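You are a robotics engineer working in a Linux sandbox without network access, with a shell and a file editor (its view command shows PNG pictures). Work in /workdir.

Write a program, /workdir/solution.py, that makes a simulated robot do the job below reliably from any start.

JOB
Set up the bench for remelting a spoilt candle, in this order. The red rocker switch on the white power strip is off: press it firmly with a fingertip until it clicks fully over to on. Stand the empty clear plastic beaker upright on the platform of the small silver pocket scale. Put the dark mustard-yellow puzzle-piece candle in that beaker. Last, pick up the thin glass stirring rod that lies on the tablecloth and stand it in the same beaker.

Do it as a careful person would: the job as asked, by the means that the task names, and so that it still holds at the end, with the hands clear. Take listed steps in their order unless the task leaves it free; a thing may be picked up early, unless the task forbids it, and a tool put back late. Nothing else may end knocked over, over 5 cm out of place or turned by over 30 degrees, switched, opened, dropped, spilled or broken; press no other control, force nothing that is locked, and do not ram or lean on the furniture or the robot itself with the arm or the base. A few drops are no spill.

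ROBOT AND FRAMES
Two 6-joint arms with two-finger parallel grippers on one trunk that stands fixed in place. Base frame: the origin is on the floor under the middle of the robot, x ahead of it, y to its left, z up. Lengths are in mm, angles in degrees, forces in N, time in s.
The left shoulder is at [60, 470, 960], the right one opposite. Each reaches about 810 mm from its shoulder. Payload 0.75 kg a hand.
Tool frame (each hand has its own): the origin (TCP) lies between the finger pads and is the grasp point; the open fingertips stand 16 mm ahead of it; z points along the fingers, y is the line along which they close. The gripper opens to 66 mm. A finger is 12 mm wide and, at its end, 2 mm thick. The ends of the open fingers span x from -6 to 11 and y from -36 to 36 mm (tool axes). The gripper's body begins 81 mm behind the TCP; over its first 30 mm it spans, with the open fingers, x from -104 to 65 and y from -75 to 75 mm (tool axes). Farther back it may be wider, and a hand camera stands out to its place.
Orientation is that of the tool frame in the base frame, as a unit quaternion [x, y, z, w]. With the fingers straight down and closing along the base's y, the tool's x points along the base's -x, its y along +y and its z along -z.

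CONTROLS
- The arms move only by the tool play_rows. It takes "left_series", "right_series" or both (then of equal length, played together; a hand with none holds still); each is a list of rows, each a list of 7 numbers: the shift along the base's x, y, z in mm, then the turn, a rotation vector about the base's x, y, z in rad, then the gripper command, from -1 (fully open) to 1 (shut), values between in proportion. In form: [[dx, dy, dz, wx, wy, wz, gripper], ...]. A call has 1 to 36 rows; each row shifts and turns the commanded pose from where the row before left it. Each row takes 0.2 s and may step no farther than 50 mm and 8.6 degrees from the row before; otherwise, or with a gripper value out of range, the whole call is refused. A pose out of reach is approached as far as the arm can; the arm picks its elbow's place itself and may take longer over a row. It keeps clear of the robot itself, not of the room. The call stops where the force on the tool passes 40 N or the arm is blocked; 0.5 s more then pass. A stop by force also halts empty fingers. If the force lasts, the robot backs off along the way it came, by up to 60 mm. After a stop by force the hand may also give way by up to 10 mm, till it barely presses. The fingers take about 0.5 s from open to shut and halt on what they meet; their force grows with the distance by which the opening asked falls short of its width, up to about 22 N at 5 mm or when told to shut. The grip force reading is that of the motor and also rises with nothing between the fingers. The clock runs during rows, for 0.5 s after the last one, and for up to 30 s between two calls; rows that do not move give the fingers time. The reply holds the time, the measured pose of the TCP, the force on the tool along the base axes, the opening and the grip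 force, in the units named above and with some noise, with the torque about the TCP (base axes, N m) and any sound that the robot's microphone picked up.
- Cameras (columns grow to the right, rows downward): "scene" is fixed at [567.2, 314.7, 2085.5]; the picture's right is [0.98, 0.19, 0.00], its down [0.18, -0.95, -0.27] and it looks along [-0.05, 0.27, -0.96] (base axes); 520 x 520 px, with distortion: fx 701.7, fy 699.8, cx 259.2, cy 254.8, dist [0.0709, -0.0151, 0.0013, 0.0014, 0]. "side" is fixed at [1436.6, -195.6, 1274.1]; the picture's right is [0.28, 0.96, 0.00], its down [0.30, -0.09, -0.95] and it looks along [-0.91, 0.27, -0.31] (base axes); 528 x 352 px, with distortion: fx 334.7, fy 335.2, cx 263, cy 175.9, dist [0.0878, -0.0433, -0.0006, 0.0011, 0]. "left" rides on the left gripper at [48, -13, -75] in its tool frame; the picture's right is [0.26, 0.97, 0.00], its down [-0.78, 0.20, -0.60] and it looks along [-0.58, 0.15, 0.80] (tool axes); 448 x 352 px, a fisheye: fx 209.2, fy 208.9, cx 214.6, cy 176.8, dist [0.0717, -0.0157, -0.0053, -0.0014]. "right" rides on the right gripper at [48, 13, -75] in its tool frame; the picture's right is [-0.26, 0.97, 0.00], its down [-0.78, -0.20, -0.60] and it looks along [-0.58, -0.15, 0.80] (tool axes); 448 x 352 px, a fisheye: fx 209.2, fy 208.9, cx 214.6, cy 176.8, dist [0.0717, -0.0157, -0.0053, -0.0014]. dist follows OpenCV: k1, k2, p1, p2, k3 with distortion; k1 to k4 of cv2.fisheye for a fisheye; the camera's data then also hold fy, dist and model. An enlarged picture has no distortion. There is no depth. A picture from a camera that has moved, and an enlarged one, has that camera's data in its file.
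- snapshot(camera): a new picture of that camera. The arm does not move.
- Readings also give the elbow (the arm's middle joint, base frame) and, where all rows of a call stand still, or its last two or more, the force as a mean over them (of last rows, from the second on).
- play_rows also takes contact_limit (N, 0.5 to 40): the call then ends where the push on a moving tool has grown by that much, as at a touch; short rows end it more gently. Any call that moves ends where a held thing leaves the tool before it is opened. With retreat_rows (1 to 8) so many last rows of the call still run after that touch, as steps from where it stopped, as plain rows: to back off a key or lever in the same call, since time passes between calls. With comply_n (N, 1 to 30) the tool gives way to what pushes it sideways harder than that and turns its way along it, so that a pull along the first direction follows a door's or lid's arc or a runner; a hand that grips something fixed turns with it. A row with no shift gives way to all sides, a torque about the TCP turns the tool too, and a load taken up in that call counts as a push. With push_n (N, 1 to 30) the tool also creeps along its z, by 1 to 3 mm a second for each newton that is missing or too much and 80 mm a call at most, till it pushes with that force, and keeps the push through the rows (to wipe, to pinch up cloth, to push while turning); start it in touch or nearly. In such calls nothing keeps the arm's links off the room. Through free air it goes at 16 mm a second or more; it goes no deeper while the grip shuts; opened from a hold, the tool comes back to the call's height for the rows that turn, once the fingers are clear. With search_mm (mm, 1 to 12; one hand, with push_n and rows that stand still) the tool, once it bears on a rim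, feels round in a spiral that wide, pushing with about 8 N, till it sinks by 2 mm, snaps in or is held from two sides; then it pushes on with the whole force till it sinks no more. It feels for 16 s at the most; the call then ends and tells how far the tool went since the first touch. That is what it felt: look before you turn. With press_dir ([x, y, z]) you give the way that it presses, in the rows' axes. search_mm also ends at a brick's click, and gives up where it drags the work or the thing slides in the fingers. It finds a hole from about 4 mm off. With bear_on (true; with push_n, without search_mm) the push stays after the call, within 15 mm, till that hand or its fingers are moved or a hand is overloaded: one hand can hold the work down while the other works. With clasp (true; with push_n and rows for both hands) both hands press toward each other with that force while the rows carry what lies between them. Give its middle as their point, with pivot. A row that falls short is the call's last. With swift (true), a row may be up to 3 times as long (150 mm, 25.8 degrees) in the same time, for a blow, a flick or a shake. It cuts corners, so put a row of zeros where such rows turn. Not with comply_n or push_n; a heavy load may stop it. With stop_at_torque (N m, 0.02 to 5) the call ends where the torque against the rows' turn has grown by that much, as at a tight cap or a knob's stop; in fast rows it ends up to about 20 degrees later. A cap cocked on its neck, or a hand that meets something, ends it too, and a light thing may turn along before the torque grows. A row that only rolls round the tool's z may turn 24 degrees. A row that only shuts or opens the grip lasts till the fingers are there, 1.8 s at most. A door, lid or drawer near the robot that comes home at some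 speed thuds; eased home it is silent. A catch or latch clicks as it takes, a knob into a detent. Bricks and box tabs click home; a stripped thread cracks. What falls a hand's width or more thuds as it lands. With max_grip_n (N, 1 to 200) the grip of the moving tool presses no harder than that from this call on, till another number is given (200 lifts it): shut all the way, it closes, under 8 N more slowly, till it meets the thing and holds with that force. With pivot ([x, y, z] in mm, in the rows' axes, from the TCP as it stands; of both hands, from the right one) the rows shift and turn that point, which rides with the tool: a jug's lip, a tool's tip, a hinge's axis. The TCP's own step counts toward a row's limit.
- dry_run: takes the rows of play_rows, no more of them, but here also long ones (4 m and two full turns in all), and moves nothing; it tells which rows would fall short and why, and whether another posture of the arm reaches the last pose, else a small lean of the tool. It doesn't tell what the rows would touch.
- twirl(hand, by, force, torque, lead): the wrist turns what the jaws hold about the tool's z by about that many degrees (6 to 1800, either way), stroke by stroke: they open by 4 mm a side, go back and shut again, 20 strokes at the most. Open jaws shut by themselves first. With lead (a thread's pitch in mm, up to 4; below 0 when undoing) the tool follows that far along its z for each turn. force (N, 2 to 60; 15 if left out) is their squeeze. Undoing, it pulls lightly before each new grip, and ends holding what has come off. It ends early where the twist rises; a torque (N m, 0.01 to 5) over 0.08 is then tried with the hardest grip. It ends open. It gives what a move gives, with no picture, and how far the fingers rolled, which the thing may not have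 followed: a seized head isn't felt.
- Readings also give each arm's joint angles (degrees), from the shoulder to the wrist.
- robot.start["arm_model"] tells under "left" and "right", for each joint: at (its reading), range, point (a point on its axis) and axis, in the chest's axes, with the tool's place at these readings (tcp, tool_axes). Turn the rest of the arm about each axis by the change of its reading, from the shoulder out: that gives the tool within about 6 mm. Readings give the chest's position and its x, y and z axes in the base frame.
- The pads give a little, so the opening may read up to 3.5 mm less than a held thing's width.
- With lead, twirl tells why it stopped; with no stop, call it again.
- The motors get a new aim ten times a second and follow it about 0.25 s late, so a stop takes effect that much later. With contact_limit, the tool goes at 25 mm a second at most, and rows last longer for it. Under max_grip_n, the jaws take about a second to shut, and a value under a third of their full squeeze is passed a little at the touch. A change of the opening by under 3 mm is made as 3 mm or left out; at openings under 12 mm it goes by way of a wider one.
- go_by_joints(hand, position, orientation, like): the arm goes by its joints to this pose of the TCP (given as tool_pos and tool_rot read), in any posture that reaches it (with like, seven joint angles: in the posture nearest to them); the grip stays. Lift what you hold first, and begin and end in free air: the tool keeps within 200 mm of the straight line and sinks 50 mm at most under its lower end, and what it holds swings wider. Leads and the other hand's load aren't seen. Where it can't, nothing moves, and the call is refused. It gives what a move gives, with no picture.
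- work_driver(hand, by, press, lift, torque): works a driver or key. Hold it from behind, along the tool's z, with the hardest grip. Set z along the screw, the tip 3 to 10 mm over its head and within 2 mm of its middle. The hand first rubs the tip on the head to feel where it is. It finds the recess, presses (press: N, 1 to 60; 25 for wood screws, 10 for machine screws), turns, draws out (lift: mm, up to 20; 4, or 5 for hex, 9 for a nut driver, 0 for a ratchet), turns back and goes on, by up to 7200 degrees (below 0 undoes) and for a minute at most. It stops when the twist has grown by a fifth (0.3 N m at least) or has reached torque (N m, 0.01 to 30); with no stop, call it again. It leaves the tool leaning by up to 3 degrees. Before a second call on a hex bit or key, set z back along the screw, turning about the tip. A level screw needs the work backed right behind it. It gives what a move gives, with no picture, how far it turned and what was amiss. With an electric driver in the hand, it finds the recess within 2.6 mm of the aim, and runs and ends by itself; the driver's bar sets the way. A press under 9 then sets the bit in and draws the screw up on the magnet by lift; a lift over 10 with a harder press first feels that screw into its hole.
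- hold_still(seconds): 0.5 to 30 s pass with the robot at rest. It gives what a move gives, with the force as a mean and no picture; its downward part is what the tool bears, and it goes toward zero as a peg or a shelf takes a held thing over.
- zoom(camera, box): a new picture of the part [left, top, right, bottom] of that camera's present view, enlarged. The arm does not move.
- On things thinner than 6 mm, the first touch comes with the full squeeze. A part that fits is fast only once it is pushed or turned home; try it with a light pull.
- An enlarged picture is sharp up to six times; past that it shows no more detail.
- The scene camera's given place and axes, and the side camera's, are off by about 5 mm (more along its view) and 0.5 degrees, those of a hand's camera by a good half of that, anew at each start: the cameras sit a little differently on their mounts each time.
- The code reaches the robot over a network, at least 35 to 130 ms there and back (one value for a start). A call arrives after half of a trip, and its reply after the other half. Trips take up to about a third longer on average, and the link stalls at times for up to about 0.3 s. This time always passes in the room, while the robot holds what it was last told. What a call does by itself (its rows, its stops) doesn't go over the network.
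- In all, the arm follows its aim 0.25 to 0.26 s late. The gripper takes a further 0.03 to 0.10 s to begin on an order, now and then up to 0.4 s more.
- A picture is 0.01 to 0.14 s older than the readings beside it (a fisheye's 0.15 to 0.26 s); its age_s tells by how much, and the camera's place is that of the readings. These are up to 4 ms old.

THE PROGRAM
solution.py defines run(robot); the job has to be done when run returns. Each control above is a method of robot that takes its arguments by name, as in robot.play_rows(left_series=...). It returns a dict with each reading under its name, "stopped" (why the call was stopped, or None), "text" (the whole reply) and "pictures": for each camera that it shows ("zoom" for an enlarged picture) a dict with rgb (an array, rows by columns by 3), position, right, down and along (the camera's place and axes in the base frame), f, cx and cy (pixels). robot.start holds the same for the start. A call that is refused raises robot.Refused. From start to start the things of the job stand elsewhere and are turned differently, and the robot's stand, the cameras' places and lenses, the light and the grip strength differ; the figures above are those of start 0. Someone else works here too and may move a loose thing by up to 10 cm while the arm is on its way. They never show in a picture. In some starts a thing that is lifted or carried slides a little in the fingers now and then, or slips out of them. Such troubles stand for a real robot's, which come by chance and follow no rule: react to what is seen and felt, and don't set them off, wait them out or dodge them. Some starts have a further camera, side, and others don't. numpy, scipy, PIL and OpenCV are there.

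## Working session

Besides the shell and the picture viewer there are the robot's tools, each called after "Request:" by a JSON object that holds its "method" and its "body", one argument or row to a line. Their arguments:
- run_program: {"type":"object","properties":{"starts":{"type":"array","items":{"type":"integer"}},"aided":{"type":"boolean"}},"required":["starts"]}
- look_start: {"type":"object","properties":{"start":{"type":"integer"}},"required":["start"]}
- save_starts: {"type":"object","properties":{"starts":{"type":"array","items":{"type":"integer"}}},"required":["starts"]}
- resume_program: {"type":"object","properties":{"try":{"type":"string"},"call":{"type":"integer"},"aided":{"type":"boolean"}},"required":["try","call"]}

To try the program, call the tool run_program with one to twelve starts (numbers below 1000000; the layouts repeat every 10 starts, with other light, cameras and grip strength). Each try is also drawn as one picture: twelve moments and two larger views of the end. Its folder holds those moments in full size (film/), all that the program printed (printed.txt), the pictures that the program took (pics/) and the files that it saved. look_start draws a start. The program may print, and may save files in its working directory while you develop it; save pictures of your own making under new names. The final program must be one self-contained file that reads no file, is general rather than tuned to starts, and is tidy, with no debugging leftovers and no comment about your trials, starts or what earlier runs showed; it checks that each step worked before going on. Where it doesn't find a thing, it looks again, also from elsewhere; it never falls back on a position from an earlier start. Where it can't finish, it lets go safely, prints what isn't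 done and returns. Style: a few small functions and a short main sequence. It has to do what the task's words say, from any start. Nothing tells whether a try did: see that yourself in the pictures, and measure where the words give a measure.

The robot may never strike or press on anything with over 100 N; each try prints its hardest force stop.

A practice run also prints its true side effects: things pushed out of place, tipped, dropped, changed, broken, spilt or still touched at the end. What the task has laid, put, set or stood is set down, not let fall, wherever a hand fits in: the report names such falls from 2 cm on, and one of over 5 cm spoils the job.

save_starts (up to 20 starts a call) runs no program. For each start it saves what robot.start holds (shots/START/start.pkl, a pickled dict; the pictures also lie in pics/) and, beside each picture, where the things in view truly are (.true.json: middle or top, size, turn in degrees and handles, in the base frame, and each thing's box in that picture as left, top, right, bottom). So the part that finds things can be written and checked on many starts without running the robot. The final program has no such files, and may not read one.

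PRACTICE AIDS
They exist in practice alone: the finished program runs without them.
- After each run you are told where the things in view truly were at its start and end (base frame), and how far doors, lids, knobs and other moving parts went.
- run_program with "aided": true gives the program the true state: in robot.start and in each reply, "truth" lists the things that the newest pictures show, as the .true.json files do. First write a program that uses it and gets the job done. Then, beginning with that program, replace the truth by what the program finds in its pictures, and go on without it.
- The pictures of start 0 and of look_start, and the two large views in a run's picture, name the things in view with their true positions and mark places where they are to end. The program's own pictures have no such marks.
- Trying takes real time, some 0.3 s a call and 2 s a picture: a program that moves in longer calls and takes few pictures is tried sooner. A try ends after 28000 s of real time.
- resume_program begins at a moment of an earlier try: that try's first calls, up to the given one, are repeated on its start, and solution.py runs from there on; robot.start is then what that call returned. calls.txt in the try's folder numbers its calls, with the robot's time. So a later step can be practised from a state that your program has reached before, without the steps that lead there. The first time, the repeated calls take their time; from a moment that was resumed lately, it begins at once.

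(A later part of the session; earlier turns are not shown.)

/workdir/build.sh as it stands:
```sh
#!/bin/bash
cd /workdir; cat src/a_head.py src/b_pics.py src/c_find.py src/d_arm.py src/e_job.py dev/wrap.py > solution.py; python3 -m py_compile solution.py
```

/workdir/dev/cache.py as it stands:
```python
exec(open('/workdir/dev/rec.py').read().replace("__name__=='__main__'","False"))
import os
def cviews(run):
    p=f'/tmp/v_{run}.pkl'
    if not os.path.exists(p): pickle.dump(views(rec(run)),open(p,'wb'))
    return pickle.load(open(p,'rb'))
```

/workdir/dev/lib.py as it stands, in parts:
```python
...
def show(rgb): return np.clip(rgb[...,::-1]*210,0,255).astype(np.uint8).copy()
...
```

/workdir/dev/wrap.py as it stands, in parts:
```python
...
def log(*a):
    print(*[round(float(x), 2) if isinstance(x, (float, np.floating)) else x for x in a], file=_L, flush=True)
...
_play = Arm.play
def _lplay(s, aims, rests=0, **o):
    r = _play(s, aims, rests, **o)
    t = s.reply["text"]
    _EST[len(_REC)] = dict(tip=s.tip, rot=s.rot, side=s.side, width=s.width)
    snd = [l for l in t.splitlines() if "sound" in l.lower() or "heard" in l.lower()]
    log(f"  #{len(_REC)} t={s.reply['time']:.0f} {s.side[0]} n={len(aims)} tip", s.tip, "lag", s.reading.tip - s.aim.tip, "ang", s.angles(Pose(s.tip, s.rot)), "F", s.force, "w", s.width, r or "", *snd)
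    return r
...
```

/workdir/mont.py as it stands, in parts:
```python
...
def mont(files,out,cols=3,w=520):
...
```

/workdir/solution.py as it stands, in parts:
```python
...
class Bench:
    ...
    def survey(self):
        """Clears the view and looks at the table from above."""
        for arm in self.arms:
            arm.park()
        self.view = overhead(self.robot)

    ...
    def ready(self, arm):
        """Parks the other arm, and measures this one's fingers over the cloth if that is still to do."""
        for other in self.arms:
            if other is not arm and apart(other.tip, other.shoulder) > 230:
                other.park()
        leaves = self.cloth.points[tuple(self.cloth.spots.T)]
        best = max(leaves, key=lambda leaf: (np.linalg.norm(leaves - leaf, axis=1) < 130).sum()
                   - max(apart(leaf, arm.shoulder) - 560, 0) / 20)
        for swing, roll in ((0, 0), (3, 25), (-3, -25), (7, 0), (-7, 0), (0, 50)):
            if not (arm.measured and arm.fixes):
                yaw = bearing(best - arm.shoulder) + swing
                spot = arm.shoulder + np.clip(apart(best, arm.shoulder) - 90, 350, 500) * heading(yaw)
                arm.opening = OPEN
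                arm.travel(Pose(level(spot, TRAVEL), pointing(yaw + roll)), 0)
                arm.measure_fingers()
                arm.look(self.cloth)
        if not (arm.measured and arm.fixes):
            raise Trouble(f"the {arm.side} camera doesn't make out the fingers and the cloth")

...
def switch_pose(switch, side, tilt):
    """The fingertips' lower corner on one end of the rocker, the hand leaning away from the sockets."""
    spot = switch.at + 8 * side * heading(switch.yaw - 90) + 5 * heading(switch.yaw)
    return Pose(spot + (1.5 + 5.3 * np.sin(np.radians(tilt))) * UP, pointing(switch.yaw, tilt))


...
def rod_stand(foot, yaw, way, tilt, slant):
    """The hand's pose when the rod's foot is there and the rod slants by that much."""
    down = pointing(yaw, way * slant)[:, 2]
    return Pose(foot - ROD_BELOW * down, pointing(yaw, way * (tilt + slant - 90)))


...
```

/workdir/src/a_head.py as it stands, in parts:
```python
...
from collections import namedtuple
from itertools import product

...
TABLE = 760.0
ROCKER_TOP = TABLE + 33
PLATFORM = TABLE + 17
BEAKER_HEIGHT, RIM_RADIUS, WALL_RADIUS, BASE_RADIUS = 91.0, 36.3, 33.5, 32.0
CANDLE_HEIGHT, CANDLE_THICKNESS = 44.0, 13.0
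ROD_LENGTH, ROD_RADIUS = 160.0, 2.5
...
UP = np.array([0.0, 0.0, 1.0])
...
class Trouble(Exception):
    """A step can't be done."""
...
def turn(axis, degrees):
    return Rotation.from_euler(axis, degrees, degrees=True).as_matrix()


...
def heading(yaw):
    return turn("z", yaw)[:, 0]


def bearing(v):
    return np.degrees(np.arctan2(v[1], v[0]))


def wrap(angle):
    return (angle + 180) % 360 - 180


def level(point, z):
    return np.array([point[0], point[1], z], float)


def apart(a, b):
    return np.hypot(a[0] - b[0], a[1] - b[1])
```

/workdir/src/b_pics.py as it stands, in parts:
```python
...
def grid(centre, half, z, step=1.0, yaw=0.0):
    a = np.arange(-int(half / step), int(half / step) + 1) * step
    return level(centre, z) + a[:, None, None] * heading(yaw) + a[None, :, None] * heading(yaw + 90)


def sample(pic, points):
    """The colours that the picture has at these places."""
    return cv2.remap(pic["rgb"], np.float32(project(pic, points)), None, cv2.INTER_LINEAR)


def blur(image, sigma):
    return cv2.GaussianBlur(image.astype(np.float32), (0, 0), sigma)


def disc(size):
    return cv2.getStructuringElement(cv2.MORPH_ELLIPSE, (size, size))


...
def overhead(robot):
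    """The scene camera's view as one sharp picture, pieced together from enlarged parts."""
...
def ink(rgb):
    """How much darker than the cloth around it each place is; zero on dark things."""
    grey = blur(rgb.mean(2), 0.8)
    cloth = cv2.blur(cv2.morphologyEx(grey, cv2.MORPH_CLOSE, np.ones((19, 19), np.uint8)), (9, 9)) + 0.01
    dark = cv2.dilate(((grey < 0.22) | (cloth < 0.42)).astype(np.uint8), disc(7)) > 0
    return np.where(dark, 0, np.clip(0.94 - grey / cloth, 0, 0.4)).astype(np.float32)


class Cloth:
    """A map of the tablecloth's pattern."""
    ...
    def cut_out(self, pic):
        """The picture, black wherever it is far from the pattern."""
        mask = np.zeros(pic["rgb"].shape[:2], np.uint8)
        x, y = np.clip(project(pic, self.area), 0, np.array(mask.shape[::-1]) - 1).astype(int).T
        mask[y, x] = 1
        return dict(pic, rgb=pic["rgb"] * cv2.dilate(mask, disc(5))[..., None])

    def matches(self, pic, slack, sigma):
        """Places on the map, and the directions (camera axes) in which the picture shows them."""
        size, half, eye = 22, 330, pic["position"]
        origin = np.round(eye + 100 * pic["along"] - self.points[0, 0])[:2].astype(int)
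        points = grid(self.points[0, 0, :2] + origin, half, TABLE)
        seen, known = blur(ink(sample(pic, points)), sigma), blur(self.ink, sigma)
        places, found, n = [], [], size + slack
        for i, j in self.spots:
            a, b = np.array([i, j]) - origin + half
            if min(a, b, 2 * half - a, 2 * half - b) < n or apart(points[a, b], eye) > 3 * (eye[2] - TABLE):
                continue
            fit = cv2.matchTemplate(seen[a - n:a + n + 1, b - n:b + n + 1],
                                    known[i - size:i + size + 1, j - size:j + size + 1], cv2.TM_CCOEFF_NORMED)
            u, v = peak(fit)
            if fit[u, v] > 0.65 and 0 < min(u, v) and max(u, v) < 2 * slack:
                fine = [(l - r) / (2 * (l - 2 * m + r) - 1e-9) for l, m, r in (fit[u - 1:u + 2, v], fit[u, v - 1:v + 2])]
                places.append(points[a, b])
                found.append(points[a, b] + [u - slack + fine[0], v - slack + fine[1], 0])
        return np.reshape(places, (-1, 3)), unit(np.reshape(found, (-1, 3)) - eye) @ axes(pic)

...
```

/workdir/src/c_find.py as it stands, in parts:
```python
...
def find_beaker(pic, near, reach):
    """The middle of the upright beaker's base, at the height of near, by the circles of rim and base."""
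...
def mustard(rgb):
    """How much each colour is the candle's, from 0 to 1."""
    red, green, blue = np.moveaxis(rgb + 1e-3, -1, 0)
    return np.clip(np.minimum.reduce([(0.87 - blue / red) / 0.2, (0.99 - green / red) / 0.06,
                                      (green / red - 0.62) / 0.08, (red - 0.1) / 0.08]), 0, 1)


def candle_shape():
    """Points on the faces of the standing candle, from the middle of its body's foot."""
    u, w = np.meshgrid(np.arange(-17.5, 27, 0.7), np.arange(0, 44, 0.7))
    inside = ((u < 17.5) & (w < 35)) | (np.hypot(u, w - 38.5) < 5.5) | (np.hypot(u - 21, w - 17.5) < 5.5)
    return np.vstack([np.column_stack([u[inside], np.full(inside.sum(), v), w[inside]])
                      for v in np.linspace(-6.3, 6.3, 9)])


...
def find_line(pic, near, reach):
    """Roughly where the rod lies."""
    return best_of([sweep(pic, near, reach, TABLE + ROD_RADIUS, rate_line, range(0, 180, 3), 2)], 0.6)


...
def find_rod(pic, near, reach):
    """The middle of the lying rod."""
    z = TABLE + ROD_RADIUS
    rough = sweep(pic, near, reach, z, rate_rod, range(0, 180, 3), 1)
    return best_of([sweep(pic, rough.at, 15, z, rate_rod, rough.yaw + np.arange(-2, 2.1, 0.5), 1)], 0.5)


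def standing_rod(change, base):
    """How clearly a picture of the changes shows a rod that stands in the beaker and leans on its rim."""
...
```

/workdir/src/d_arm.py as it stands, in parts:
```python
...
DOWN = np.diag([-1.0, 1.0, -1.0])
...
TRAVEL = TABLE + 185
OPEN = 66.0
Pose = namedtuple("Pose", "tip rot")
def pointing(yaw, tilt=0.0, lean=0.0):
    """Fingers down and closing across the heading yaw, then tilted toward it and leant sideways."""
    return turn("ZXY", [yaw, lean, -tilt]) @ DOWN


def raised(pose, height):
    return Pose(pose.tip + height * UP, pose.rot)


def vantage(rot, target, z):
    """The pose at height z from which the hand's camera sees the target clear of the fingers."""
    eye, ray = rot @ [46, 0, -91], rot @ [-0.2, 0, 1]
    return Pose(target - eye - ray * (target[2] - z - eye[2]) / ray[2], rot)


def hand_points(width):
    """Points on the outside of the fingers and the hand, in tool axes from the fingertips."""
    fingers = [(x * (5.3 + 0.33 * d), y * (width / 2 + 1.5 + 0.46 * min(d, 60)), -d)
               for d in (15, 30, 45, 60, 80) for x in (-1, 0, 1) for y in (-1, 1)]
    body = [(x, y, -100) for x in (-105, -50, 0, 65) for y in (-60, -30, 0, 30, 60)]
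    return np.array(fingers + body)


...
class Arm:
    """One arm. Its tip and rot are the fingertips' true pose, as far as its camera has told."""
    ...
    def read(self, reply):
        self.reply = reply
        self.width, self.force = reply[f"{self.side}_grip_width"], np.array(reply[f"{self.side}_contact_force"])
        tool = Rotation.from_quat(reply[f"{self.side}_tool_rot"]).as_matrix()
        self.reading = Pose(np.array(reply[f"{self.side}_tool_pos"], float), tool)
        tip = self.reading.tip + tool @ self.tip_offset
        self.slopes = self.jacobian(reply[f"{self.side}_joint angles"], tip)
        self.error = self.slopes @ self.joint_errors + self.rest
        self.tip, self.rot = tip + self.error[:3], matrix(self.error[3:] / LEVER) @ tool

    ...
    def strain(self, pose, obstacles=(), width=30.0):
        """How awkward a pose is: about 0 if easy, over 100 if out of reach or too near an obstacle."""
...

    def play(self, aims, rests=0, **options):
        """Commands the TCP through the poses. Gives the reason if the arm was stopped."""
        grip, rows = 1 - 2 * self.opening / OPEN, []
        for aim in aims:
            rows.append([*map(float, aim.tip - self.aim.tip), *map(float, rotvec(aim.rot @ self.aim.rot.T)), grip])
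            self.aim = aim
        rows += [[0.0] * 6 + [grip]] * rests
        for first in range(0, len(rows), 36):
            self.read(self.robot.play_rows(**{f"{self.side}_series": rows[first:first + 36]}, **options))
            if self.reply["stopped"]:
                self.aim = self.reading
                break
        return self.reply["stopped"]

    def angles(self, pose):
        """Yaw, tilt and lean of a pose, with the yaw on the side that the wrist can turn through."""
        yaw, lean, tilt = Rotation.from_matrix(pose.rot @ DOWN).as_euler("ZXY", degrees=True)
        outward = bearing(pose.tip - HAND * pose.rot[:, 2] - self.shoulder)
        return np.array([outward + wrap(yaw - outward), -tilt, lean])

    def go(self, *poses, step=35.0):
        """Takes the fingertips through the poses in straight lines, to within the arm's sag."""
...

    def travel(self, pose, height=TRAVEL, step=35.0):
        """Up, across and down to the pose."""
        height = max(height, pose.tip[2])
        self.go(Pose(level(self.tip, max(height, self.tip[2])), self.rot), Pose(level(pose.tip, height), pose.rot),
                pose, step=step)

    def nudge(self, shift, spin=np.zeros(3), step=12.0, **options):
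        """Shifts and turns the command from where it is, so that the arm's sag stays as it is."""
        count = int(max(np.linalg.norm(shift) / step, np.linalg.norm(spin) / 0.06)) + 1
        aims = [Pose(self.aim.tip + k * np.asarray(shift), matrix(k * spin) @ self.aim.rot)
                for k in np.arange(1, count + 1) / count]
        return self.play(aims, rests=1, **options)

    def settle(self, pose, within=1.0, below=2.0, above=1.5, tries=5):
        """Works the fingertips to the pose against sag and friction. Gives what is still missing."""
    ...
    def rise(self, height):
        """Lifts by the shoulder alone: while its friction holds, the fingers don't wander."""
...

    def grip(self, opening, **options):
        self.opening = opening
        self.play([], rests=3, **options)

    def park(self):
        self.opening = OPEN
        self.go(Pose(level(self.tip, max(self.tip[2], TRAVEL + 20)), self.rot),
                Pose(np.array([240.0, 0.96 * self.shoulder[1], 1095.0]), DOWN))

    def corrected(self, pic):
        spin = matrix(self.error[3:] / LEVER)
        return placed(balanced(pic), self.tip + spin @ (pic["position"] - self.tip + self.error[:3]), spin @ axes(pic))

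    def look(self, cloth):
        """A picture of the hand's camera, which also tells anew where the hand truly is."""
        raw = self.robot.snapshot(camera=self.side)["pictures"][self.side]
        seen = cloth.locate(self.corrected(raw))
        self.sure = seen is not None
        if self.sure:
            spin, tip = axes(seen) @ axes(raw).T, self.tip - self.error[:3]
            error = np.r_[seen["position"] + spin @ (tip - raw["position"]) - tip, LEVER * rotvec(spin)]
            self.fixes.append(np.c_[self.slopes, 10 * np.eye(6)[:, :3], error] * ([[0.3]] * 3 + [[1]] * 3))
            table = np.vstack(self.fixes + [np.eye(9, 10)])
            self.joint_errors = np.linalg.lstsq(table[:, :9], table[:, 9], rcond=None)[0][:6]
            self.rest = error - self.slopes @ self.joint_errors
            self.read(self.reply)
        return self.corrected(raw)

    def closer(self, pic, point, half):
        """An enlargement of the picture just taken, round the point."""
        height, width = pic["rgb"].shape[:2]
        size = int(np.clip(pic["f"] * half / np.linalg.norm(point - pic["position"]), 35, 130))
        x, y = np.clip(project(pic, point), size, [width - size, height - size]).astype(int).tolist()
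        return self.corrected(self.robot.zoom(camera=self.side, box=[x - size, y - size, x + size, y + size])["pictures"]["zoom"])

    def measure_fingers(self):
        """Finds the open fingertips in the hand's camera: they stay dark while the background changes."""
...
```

View /workdir/pics/a.png

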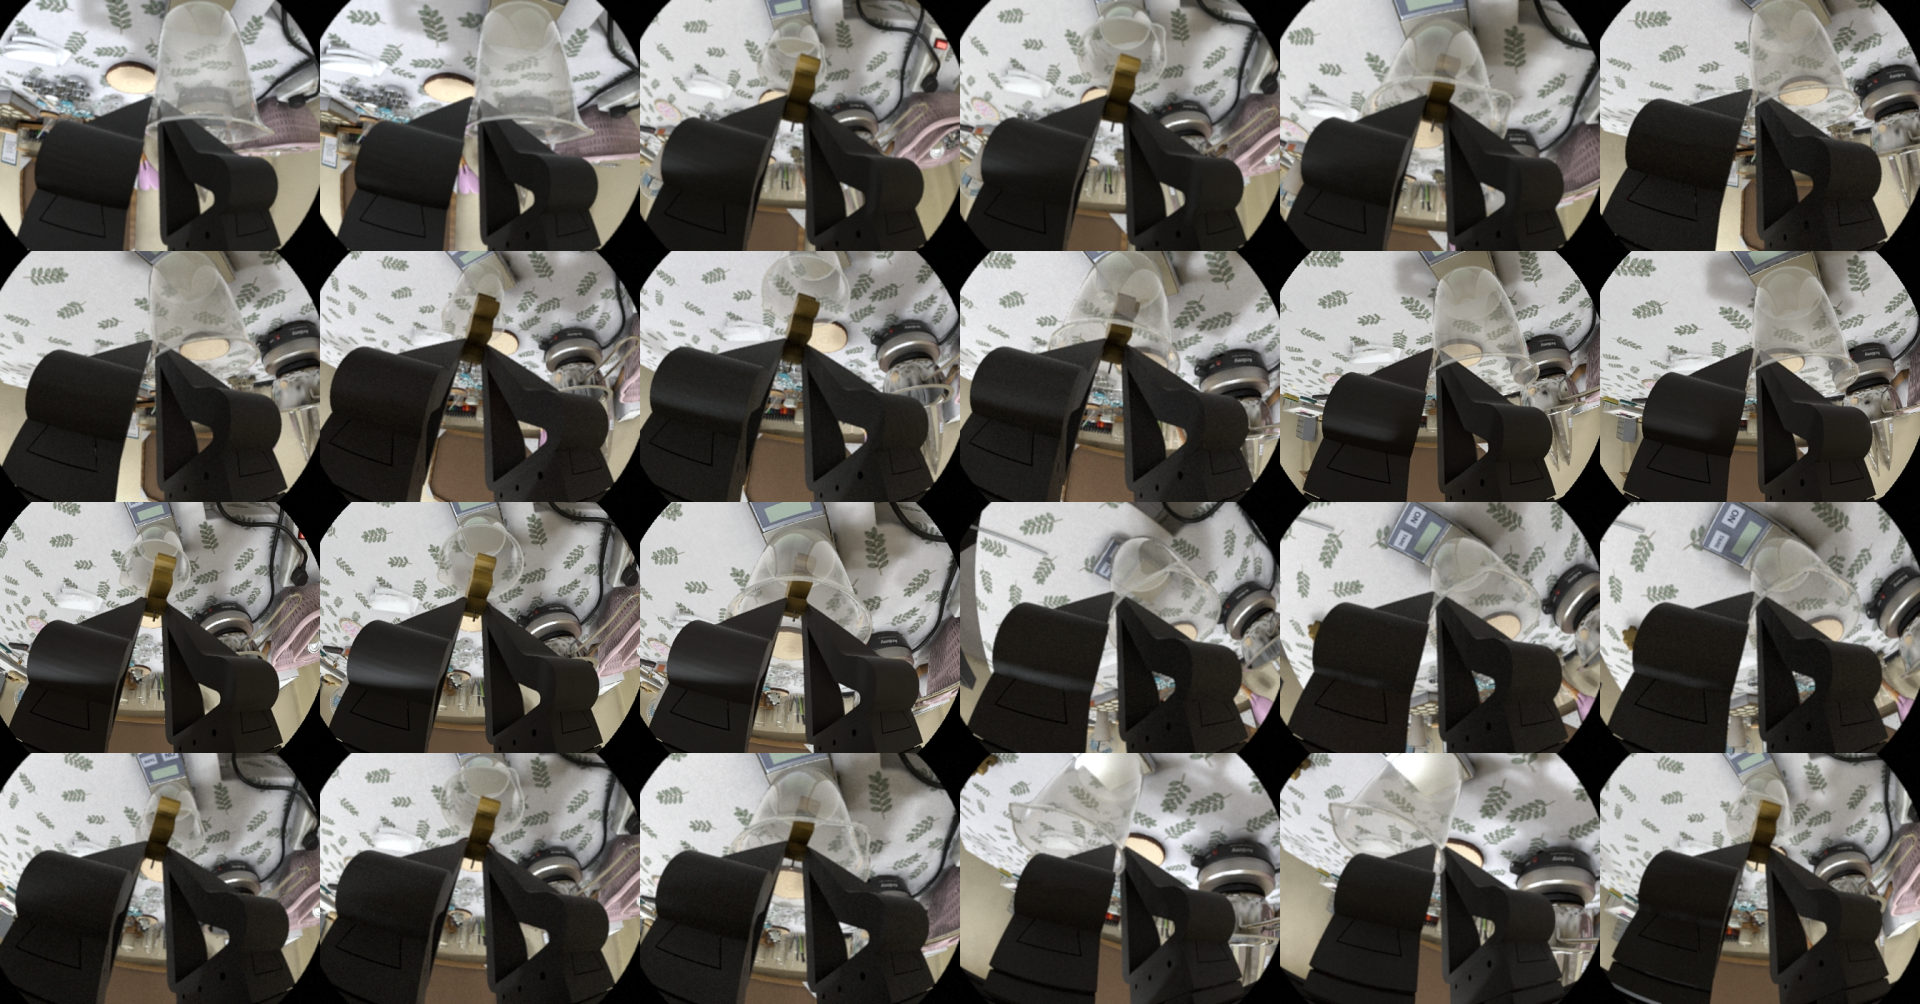

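```bash
cd /workdir && cp src/e_job.py dev/e_job_draft015.py && python3 - <<'EOF'
s=open('src/d_arm.py').read()
a=s.index('def vantage'); b=s.index('def hand_points')
s=s[:a]+'''def shifted(pose, by, spin=0.0):
    """The pose turned about the upright through the origin, then shifted."""
    return Pose(turn("z", spin) @ pose.tip + by, turn("z", spin) @ pose.rot)


'''+s[b:]
a=s.index('    def travel'); b=s.index('    def nudge')
s=s[:a]+'''    def travel(self, pose, height=TRAVEL):
        """Up to that height at least, across and down to the pose; more slowly with a load."""
        self.go(Pose(level(self.tip, max(height, self.tip[2])), self.rot),
                Pose(level(pose.tip, max(height, pose.tip[2])), pose.rot), pose, step=22 if self.holding else 35)

'''+s[b:]
a=s.index('    def park'); b=s.index('    def corrected')
s=s[:a]+'''    def park(self):
        """Out of the way of the other arm and of the overhead camera."""
        home = np.array([240.0, 0.96 * self.shoulder[1], 1095.0])
        if np.linalg.norm(self.tip - home) > 35:
            self.travel(Pose(home, DOWN), TRAVEL + (80 if self.holding else 20))

'''+s[b:]
s=s.replace('''        tool = Rotation.from_quat''','''        self.holding = self.opening == 0 and self.width > 1.5
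        tool = Rotation.from_quat''')
s=s.replace('''    def grip(self, opening, **options):
        self.opening = opening
        self.play([], rests=3, **options)''','''    def grip(self, opening):
        self.opening = opening
        self.play([], rests=3)''')
s=s.replace("def play(self, aims, rests=0, **options):","def play(self, aims, rests=0):").replace("rows[first:first + 36]}, **options))","rows[first:first + 36]}))")
s=s.replace("def nudge(self, shift, spin=np.zeros(3), step=12.0, **options):","def nudge(self, shift, spin=np.zeros(3)):").replace("np.linalg.norm(shift) / step, np.linalg.norm(spin) / 0.06","np.linalg.norm(shift) / 12, np.linalg.norm(spin) / 0.06").replace("return self.play(aims, rests=1, **options)","return self.play(aims, rests=1)")
open('src/d_arm.py','w').write(s)
s=open('src/a_head.py').read()
s=s.replace("from itertools import product","from functools import cache\nfrom itertools import product")
open('src/a_head.py','w').write(s)
s=open('src/b_pics.py').read()
s=s.replace('''    def matches(self''','''    def free_spots(self, view, room):
        """Leaves of the pattern that have nothing but cloth round them in the view from above."""
        rgb = blur(sample(view, self.points), 1)
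        red, green, blue = np.moveaxis(rgb, 2, 0)
        leaves = cv2.dilate(np.uint8(2 * green - red - blue > 0.1), disc(25)) > 0
        other = (ink(rgb) > 0.02) & ~leaves | (green < 0.25) | (abs(red - blue) > 0.2 * green) & ~leaves
        space = ndimage.distance_transform_edt(cv2.blur(np.float32(other), (9, 9)) < 0.35)
        return [self.points[i, j] for i, j in self.spots if space[i, j] > room]

    def matches(self''')
open('src/b_pics.py','w').write(s)
EOF
cat > src/e_job.py <<'EOF'
# ---------------------------------------------------------------- the bench

Kind = namedtuple("Kind", "name finder middle size opening widths hover press", defaults=(None,) * 4)
SWITCH = Kind("switch", find_switch, 0, 70)
SCALE = Kind("scale", find_scale, 0, 110)
BEAKER = Kind("beaker", find_beaker, 60, 90, opening=28, widths=(2, 8), hover=32, press=0)
CANDLE = Kind("candle", find_candle, 25, 60, opening=34, widths=(9, 16), hover=22, press=0)
ROD = Kind("rod", find_rod, 0, 110, opening=26, widths=(2, 7), hover=20, press=8)

# A way to move a thing. The grasp is reckoned from the thing's place, the goal from that of its target.
Way = namedtuple("Way", "take_cost put_cost arm grasp goal")
Load = namedtuple("Load", "kind origin arm grasp goal")


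class Bench:
    """The robot's arms, the map of the cloth, the view from above and what is being carried."""

    def __init__(self, robot):
        self.robot, self.arms = robot, [Arm(robot, "left"), Arm(robot, "right")]
        self.load, self.doubts, self.presses, self.clicked = None, [], [], False
        self.survey()
        self.cloth, self.first_view, self.view_before_rod = Cloth(self.view), self.view, None

    def survey(self):
        """Clears the view and looks at the table from above."""
        for arm in self.arms:
            arm.park()
        self.view, self.found = overhead(self.robot), {}

    def changes(self, earlier):
        """The view from above, white where it is as it was."""
        return dict(self.view, rgb=self.view["rgb"] - earlier["rgb"] + 1)

    def views(self):
        """Pictures to search, with the area that each covers: from above, afresh, then from the hands."""
        yield self.view, self.cloth.centre, 550
        self.survey()
        yield self.view, self.cloth.centre, 550
        for arm, swing in product(self.arms, (30, 0, 55, -35)):
            yaw = -swing * np.sign(arm.shoulder[1])
            arm.travel(Pose(level(arm.shoulder + 470 * heading(yaw), TRAVEL + 40), pointing(yaw)), TRAVEL + 40)
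            pic, under = arm.look(self.cloth), level(arm.tip, TABLE)
            arm.park()
            if arm.located:
                yield pic, under, 250

    def find(self, kind):
        if kind in self.found:
            return self.found[kind]
        for pic, near, reach in self.views():
            if kind is ROD:
                line = find_line(self.cloth.cut_out(pic), near, reach)
                thing = line and find_rod(pic, line.at, 45)
            else:
                thing = kind.finder(pic, near, reach)
            log("find", kind.name, thing)
            if thing:
                self.found[kind] = thing
                return thing
        raise Trouble(f"the {kind.name} is not to be seen")

    def sight(self, arm, kind, thing):
        """The thing as the hand's camera shows it, or None if it isn't where it was."""
        pic = arm.closer(arm.look(self.cloth), thing.at + kind.middle * UP, kind.size)
        seen = kind.finder(pic, thing.at, 30)
        log("sight", kind.name, seen, "was", thing.at, thing.yaw, "located", arm.located)
        if seen and apart(seen.at, thing.at) < 14 and abs(wrap(2 * (seen.yaw - thing.yaw))) < 40:
            return thing._replace(at=seen.at)
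        return None

    def confirm(self, arm, kind, thing):
        """As sight, but a thing that was missed here before and then found here again counts as seen."""
        seen = self.sight(arm, kind, thing)
        if seen is None and all(apart(thing.at, doubt) > 6 for doubt in self.doubts):
            self.doubts.append(thing.at)
            raise Trouble(f"the {kind.name} is no longer seen where it was")
        return seen or thing

    def ready(self, arm):
        """Measures the arm's fingers and its joints' errors over the cloth, if that is still to do."""
        leaves = self.cloth.points[tuple(self.cloth.spots.T)]
        best = max(leaves, key=lambda leaf: (np.linalg.norm(leaves - leaf, axis=1) < 130).sum()
                   - max(apart(leaf, arm.shoulder) - 560, 0) / 20)
        for swing, roll in ((0, 0), (3, 25), (-3, -25), (7, 0), (-7, 0), (0, 50)):
            if not (arm.measured and arm.fixes):
                yaw = bearing(best - arm.shoulder) + swing
                spot = arm.shoulder + np.clip(apart(best, arm.shoulder) - 90, 350, 500) * heading(yaw)
                arm.opening = OPEN
                arm.travel(Pose(level(spot, TRAVEL), pointing(yaw + roll)))
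                arm.measure_fingers()
                arm.look(self.cloth)
        if not (arm.measured and arm.fixes):
            raise Trouble(f"the {arm.side} camera doesn't make out the fingers and the cloth")

    def hover(self, arm, pose, height, travel=TRAVEL):
        """Takes the fingertips to that height over the pose, with a look on the way at where they are."""
        arm.travel(raised(pose, height + 40), travel)
        arm.look(self.cloth)
        arm.go(raised(pose, height + 8), step=20)
        arm.settle(raised(pose, height), 1.5, 6, 8)

    def pick(self, kind, thing, way):
        arm = way.arm
        self.ready(arm)
        arm.opening = kind.opening
        self.hover(arm, shifted(way.grasp, thing.at), kind.hover)
        thing = self.confirm(arm, kind, thing)
        if np.linalg.norm(arm.settle(shifted(way.grasp, thing.at))) > 10:
            raise Trouble(f"the fingers don't get to the {kind.name}")
        if kind.press:
            arm.nudge(-kind.press * UP)
        arm.grip(0)
        if not kind.widths[0] < arm.width < kind.widths[1]:
            self.release(arm, kind)
            raise Trouble(f"the fingers missed the {kind.name}")
        grasp, goal = way.grasp, way.goal
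        if kind is BEAKER:
            grasp = Pose(arm.tip - (self.sight(arm, kind, thing) or thing).at, grasp.rot)
            goal = Pose(goal.rot @ grasp.rot.T @ grasp.tip, goal.rot)
        self.load = Load(kind, thing.at, arm, grasp, goal)
        arm.rise(35)

    def release(self, arm, kind):
        self.load = None
        arm.grip(min(arm.width + 20, kind.opening))
        arm.rise(45)

    def set_down(self, pose):
        """Carries the load low over the table and stands it where the fingers have this pose."""
        arm = self.load.arm
        self.hover(arm, pose, 14, pose.tip[2] + 60)
        arm.look(self.cloth)
        if np.linalg.norm(arm.settle(pose, 2, 3, 0.5, 3)) > 12:
            raise Trouble(f"the {self.load.kind.name} doesn't get to its place")
        self.release(arm, self.load.kind)

    def put_back(self):
        if self.load and self.load.arm.holding:
            self.set_down(shifted(self.load.grasp, self.load.origin))
        self.load = None

    def take(self, kind, find_ways, thing=None):
        """Gets the thing into a hand. If no grasp suits its goal too, it is first set down at a handier place."""
        if self.load and self.load.kind is kind and self.load.arm.holding:
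            return self.load
        self.put_back()
        thing = thing or self.find(kind)
        ways = list(find_ways(self, thing))
        best = min(ways, key=lambda way: way.take_cost + way.put_cost)
        giver, taker = min(ways, key=lambda way: way.take_cost), min(ways, key=lambda way: way.put_cost)
        log("way", kind.name, best.take_cost, best.put_cost, best.arm.side, best.arm.angles(shifted(best.grasp, thing.at)), best.grasp.tip, "goal", best.goal.tip, "giver", giver.take_cost, giver.arm.side, "taker", taker.put_cost, taker.arm.side)
        if best.take_cost + best.put_cost > giver.take_cost + taker.put_cost + 80:
            spots = self.cloth.free_spots(self.view, 0.7 * kind.size)
            spot, spin = min(product(spots, range(0, 360, 15)), default=(None, 0),
                             key=lambda end: sum(way.arm.strain(shifted(way.grasp, *end)) for way in (giver, taker)))
            log("relay", spot, spin)
            if spot is not None:
                self.pick(kind, thing, giver)
                self.set_down(shifted(self.load.grasp, level(spot, TABLE + ROD_RADIUS * (kind is ROD)), spin))
                raise Trouble(f"the {kind.name} had to be brought within better reach")
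        self.pick(kind, thing, best)
        return self.load


def easiest(arm, pose, at):
    """The strain and the pose, turned about the place to whichever side suits the arm."""
    spin = min(bearing(at - arm.shoulder) + np.arange(-40, 41, 10), key=lambda spin: arm.strain(shifted(pose, at, spin)))
    return arm.strain(shifted(pose, at, spin)), shifted(pose, 0, spin)


# ---------------------------------------------------------------- the switch

def rocker_touch(yaw, side, tilt):
    """The fingertips' lower corner on one end of the rocker, the hand leaning away from the sockets."""
    return shifted(Pose(np.array([5, -8 * side, 1.5 + 5.3 * np.sin(np.radians(tilt))]), pointing(0, tilt)), 0, yaw)


def switch_is_on(bench):
    """Whether it has clicked under the finger, or its lamp has lit up."""
    change = bench.changes(bench.first_view)
    return bench.clicked or any(sample(change, grid(at, 4, ROCKER_TOP)).mean() > 1.25 for at in bench.presses)


def press_switch(bench):
    """Presses the rocker's raised end until it clicks; if that has done nothing twice, its other end."""
    switch, side = bench.find(SWITCH), -1 if len(bench.presses) % 3 == 2 else 1
    touches = {tilt: rocker_touch(switch.yaw, side, tilt) for tilt in range(10, 45, 5)}
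    arm, tilt = min(product(bench.arms, touches),
                    key=lambda way: way[0].strain(shifted(touches[way[1]], switch.at)) + abs(way[1] - 15) / 3)
    bench.ready(arm)
    arm.opening = 0
    bench.hover(arm, shifted(touches[tilt], switch.at), 20, TRAVEL + 20)
    switch = bench.confirm(arm, SWITCH, switch)
    arm.settle(raised(shifted(touches[tilt], switch.at), 12))
    bench.presses.append(switch.at)
    for depth in [12] + [5] * 10:
        stopped = arm.nudge(-depth * UP)
        bench.clicked = "heard: click" in arm.reply["text"]
        if stopped or bench.clicked:
            break
    arm.nudge(-4 * UP)
    arm.rise(40)


# ---------------------------------------------------------------- the beaker

def wall_pinch(tilt, side):
    """One finger inside and one outside the beaker's wall, leant so that the beaker will hang upright."""
    depth = 22 - tilt / 6
    tip = np.array([0.45 * depth * np.tan(np.radians(tilt)), side * WALL_RADIUS, BEAKER_HEIGHT - depth])
    return Pose(tip, pointing(0, tilt, -7 * side))


def beaker_ways(bench, beaker):
    for arm, tilt, side in product(bench.arms, range(0, 46, 5), (-1, 1)):
        take_cost, grasp = easiest(arm, wall_pinch(tilt, side), beaker.at)
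        put_cost, goal = easiest(arm, wall_pinch(tilt, side), bench.find(SCALE).at)
        yield Way(take_cost + (tilt / 13) ** 2, put_cost + (tilt / 13) ** 2, arm, grasp, goal)


def beaker_on_scale(bench):
    """The beaker, if the view from above shows it on the platform."""
    seen = find_beaker(bench.changes(bench.first_view), bench.find(SCALE).at, 30)
    log("on scale", seen, bench.find(SCALE))
    return seen


def beaker_is_placed(bench):
    beaker = beaker_on_scale(bench)
    return beaker and apart(beaker.at, bench.find(SCALE).at) < (18 if candle_is_in(bench) else 10)


def move_beaker(bench):
    load = bench.take(BEAKER, beaker_ways, beaker_on_scale(bench))
    bench.set_down(shifted(load.goal, bench.find(SCALE).at))


# ---------------------------------------------------------------- the candle

def knob_pinch(yaw, tilt, lean):
    """The fingertips on both faces of the standing candle's top knob."""
    return Pose((CANDLE_HEIGHT - 8) * UP + 3 * np.tan(np.radians(tilt)) * heading(yaw), pointing(yaw, tilt, lean))


@cache
def candle_release(tilt, knob_ahead):
    """The deepest pose in the beaker at which fingers and candle still keep clear of its wall."""
    fingers = np.array([(x * (5.3 + 0.33 * d), CANDLE_THICKNESS / 2 + 3.5 + 0.46 * d, -d)
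                        for d in range(61) for x in (-1, 1)]) @ pointing(0, tilt).T
    depth, ahead = max((depth, ahead) for depth, ahead in product(range(46), range(-6, -2) if knob_ahead else range(3, 7))
                       if np.hypot(fingers[:, 0] + ahead, fingers[:, 1])[fingers[:, 2] < depth].max(initial=0) < WALL_RADIUS)
    return Pose(np.array([ahead, 0, BEAKER_HEIGHT - depth]), pointing(0, tilt))


def candle_ways(bench, candle):
    base = beaker_on_scale(bench).at
    obstacles = [(base + BEAKER_HEIGHT * UP, RIM_RADIUS)]
    for arm, tilt, half_turn in product(bench.arms, range(-10, 41, 5), (0, 180)):
        put_cost, goal = easiest(arm, candle_release(tilt, half_turn == 0), base)
        for lean, more in product(range(-16, 17, 4), (-10, -5, 0, 5, 10)):
            grasp = knob_pinch(candle.yaw + half_turn, tilt + more, lean)
            take_cost = arm.strain(shifted(grasp, candle.at), obstacles) + (lean / 3) ** 2 + (more / 3) ** 2
            yield Way(take_cost, put_cost + 1.5 * (goal.tip[2] - 50), arm, grasp, goal)


def candle_patch(bench, beaker):
    """Places in the beaker, and which of them have newly taken the candle's colour as seen from above."""
    points = grid(beaker.at, 45, PLATFORM + CANDLE_HEIGHT / 2)
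    now, before = (mustard(sample(view, points)) for view in (bench.view, bench.first_view))
    return points, cv2.morphologyEx(np.uint8(now - before > 0.6), cv2.MORPH_OPEN, disc(3)) > 0


def candle_is_in(bench):
    beaker = beaker_on_scale(bench)
    if beaker is None:
        return False
    points, patch = candle_patch(bench, beaker)
    log("patch", patch.sum(), patch.any() and points[patch].mean(0) - beaker.at)
    return patch.sum() > 250 and apart(points[patch].mean(0), beaker.at) < 22


def move_candle(bench):
    beaker = beaker_on_scale(bench)
    load = bench.take(CANDLE, candle_ways)
    arm = load.arm
    bench.hover(arm, shifted(load.goal, beaker.at), BEAKER_HEIGHT + CANDLE_HEIGHT - load.goal.tip[2])
    goal = shifted(load.goal, bench.confirm(arm, BEAKER, beaker).at)
    arm.settle(raised(goal, 14), 1, 6, 4)
    arm.settle(goal, 1.5, 3, 1, 2)
    arm.grip(arm.width + 6)
    arm.rise(50)


# ---------------------------------------------------------------- the rod

ROD_BELOW = 122.0


def rod_pinch(yaw, end, tilt):
    """The fingertips' lower corner just over the cloth by the rod's top. Its foot lies toward end * heading(yaw)."""
    height = 5.3 * np.sin(np.radians(tilt)) + 2 - ROD_RADIUS
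    return Pose(end * (ROD_LENGTH / 2 - ROD_BELOW + 3) * heading(yaw) + height * UP, pointing(yaw, end * tilt))


def rod_stand(foot, yaw, end, tilt, slant):
    """The hand's pose when the rod's foot is there and the rod slants by that much."""
    return Pose(foot - ROD_BELOW * pointing(yaw, end * slant)[:, 2], pointing(yaw, end * (tilt + slant - 90)))


def rod_foot(from_candle, run):
    """The gap and the place on the beaker's floor where a slanting rod keeps farthest from candle, wall and rim."""
    feet = grid(np.zeros(3), 26, 3, 2).reshape(-1, 3)
    gaps = [BASE_RADIUS - 1 - np.hypot(*feet.T[:2]), WALL_RADIUS - np.hypot(*(feet + 88 * run).T[:2])]
    gaps += [ndimage.map_coordinates(from_candle, (feet + height * run).T[:2] + 45, order=1) + 3 for height in (0, 40)]
    gaps = np.min(gaps, 0)
    return gaps.max() - ROD_RADIUS, feet[gaps.argmax()]


def rod_ways(bench, rod):
    beaker = beaker_on_scale(bench)
    from_candle = ndimage.distance_transform_edt(~candle_patch(bench, beaker)[1])
    obstacles = [(beaker.at + BEAKER_HEIGHT * UP, RIM_RADIUS)]
    for end, last_yaw, slant in product((-1, 1), range(0, 360, 15), (12, 18)):
        gap, foot = rod_foot(from_candle, -end * np.tan(np.radians(slant)) * heading(last_yaw))
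        for arm, yaw, tilt in product(bench.arms, (rod.yaw, rod.yaw + 180), (10, 15, 20, 25)):
            grasp, goal = rod_pinch(yaw, end, tilt), rod_stand(foot, last_yaw, end, tilt, slant)
            first, last = shifted(grasp, rod.at), shifted(goal, beaker.at)
            a, b = arm.angles(first), arm.angles(last)
            path = [Pose(first.tip + k * (last.tip - first.tip) + 100 * UP, pointing(*(a + k * (b - a)))) for k in (0.4, 0.7)]
            take_cost = arm.strain(first, obstacles) + (tilt / 10) ** 2 + abs(b - a)[0] / 40
            take_cost += sum(arm.strain(pose, obstacles, 5) for pose in path)
            put_cost = arm.strain(last, obstacles, 5) + arm.strain(raised(last, 100), obstacles, 5) - 2 * gap
            yield Way(take_cost, put_cost, arm, grasp, goal)


def rod_is_in(bench):
    """Whether a rod has appeared in the beaker and none lies on the cloth any more."""
    beaker = bench.view_before_rod and beaker_on_scale(bench)
    if beaker: log("standing", standing_rod(bench.changes(bench.view_before_rod), beaker.at))
    return (beaker and standing_rod(bench.changes(bench.view_before_rod), beaker.at) > 0.3
            and not find_line(bench.cloth.cut_out(bench.view), bench.cloth.centre, 550))


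def move_rod(bench):
    bench.view_before_rod = bench.view_before_rod or bench.view
    beaker = beaker_on_scale(bench)
    load = bench.take(ROD, rod_ways)
    arm, goal = load.arm, shifted(load.goal, beaker.at)
    bench.hover(arm, goal, BEAKER_HEIGHT + 11, TRAVEL + 40)
    arm.look(bench.cloth)
    arm.settle(raised(goal, 50), 1.5, 6, 8)
    arm.settle(goal, 2, 3, 1, 2)
    arm.grip(22)
    arm.go(Pose(goal.tip - 60 * goal.rot[:, 2] + 10 * UP, goal.rot), step=15)
    arm.go(raised(Pose(arm.tip, arm.rot), 80))


# ---------------------------------------------------------------- the job

STEPS = [("switch on the power strip", press_switch, switch_is_on),
         ("stand the beaker on the scale", move_beaker, beaker_is_placed),
         ("put the candle in the beaker", move_candle, candle_is_in),
         ("stand the rod in the beaker", move_rod, rod_is_in)]
TRIES = 6


def attempt(action, bench):
    try:
        return action(bench)
    except (Trouble, bench.robot.Refused) as trouble:
        print(trouble)
        log("TROUBLE", trouble)
        return None


def run(robot):
    bench, tried = Bench(robot), []
    while step := next((step for step in STEPS if not attempt(step[2], bench)), None):
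        if tried.count(step) == TRIES:
            attempt(Bench.put_back, bench)
            attempt(Bench.survey, bench)
            print("Not done:", "; ".join(name for name, _, _ in STEPS[STEPS.index(step):]))
            return
        tried.append(step)
        log("STEP", step[0])
        attempt(step[1], bench)
        attempt(Bench.survey, bench)
    print("Done.")

EOF
sed -i 's/self\.sure/self.located/g' src/d_arm.py; sed -i 's/s\.sure/s.located/' dev/wrap.py; sed -i 's/def _lplay(s, aims, rests=0, \*\*o):/def _lplay(s, aims, rests=0):/; s/r = _play(s, aims, rests, \*\*o)/r = _play(s, aims, rests)/' dev/wrap.py; ./build.sh; grep -n "heard" runs/015_start1/log.txt | head -3
cat > t28.py <<'EOF'
exec(open('/workdir/dev/cache.py').read())
ims=[]
for s in range(20,30):
    d=load(f'008_start{s}'); v=d['view']; C=Cloth(v)
    im=show(sample(v,C.points))
    for room,col,r in ((42,(0,200,255),7),(63,(0,0,255),12)):
        for p in C.free_spots(v,room): cv2.circle(im,(int(p[1]-C.points[0,0,1]),int(p[0]-C.points[0,0,0])),r,col,-1)
    ims.append(im[150:-150,150:-150][::-1,::-1].copy())
mont(ims,'pics/a.png',5,400)
EOF
python3 t28.py
```

```text
29:  #43 t=38 l n=1 tip [529.5 257.5 792.1] lag [-1.  -0.5  8.6] ang [-0.2 15.4 -0.4] F [ 4.9 -3.3  9.5] w 0.0  heard: click
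36:heard: click dict_keys(['stopped', 'text', 'time', 'left_tool_pos', 'left_tool_rot', 'left_contact_force', 'left_torque', 'left_grip_width', 'left_finger_force', 'left_joint angles', 'left_elbow', 'right_tool_pos', 'right_tool_rot', 'right_contact_force', 'right_torque', 'right_grip_width', 'right_finger_force', 'right_joint angles', 'right_elbow', "left joints allow a turn about the tool's z of", 'chest position', 'chest axes', 'heard', 'truth', 'pictures'])
```

View /workdir/pics/a.png

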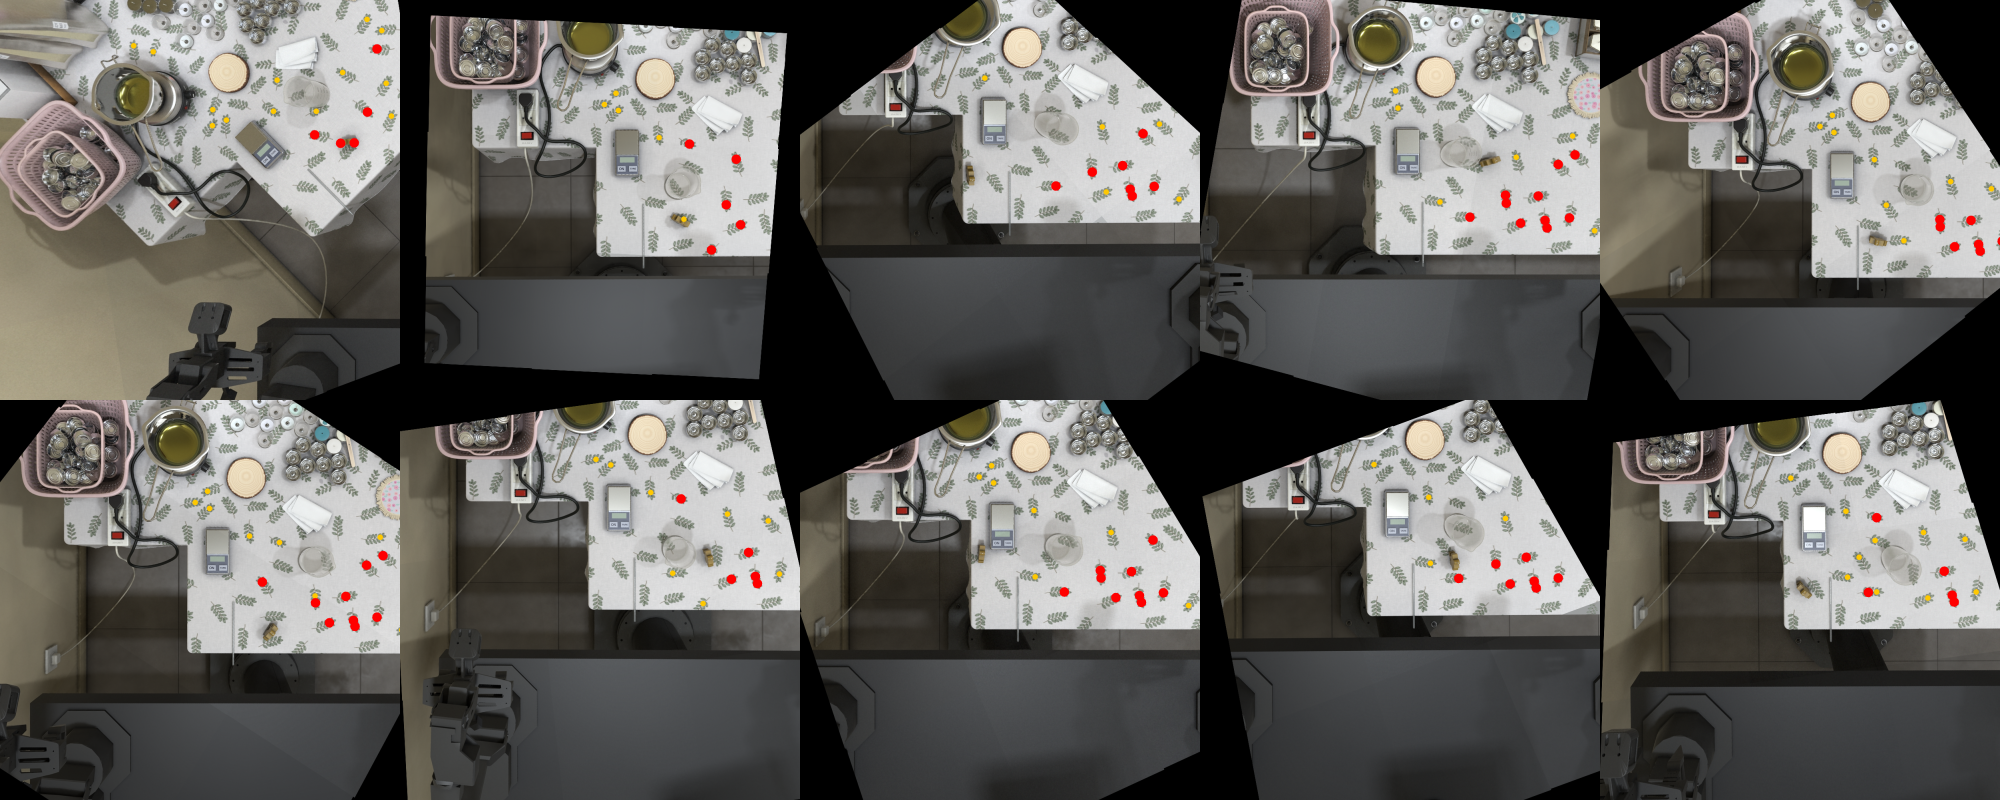

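```bash
cd /workdir && python3 - <<'EOF'
s=open('src/b_pics.py').read()
a=s.index('    def free_spots'); b=s.index('    def matches')
s=s[:a]+'''    def free_spots(self, view, room):
        """Places that have nothing but cloth round them in the view from above."""
        rgb = blur(sample(view, self.points), 1)
        red, green, blue = np.moveaxis(rgb, 2, 0)
        leaves = cv2.dilate(np.uint8(green - np.maximum(red, blue) > 0.025), disc(25)) > 0
        other = ~leaves & ((ink(rgb) > 0.02) | (green < 0.7)) | (green < 0.2) | (abs(red - blue) > 0.3 * green)
        space = ndimage.distance_transform_edt(np.pad(cv2.blur(np.float32(other), (9, 9))[1:-1, 1:-1] < 0.35, 1))
        return self.points[::20, ::20][space[::20, ::20] > room]

'''+s[b:]
open('src/b_pics.py','w').write(s)
EOF
sed -i 's/(0,200,255),7/(0,200,255),5/; s/(0,0,255),12/(0,0,255),7/' t28.py; python3 t28.py
```

```text
(no output)
```

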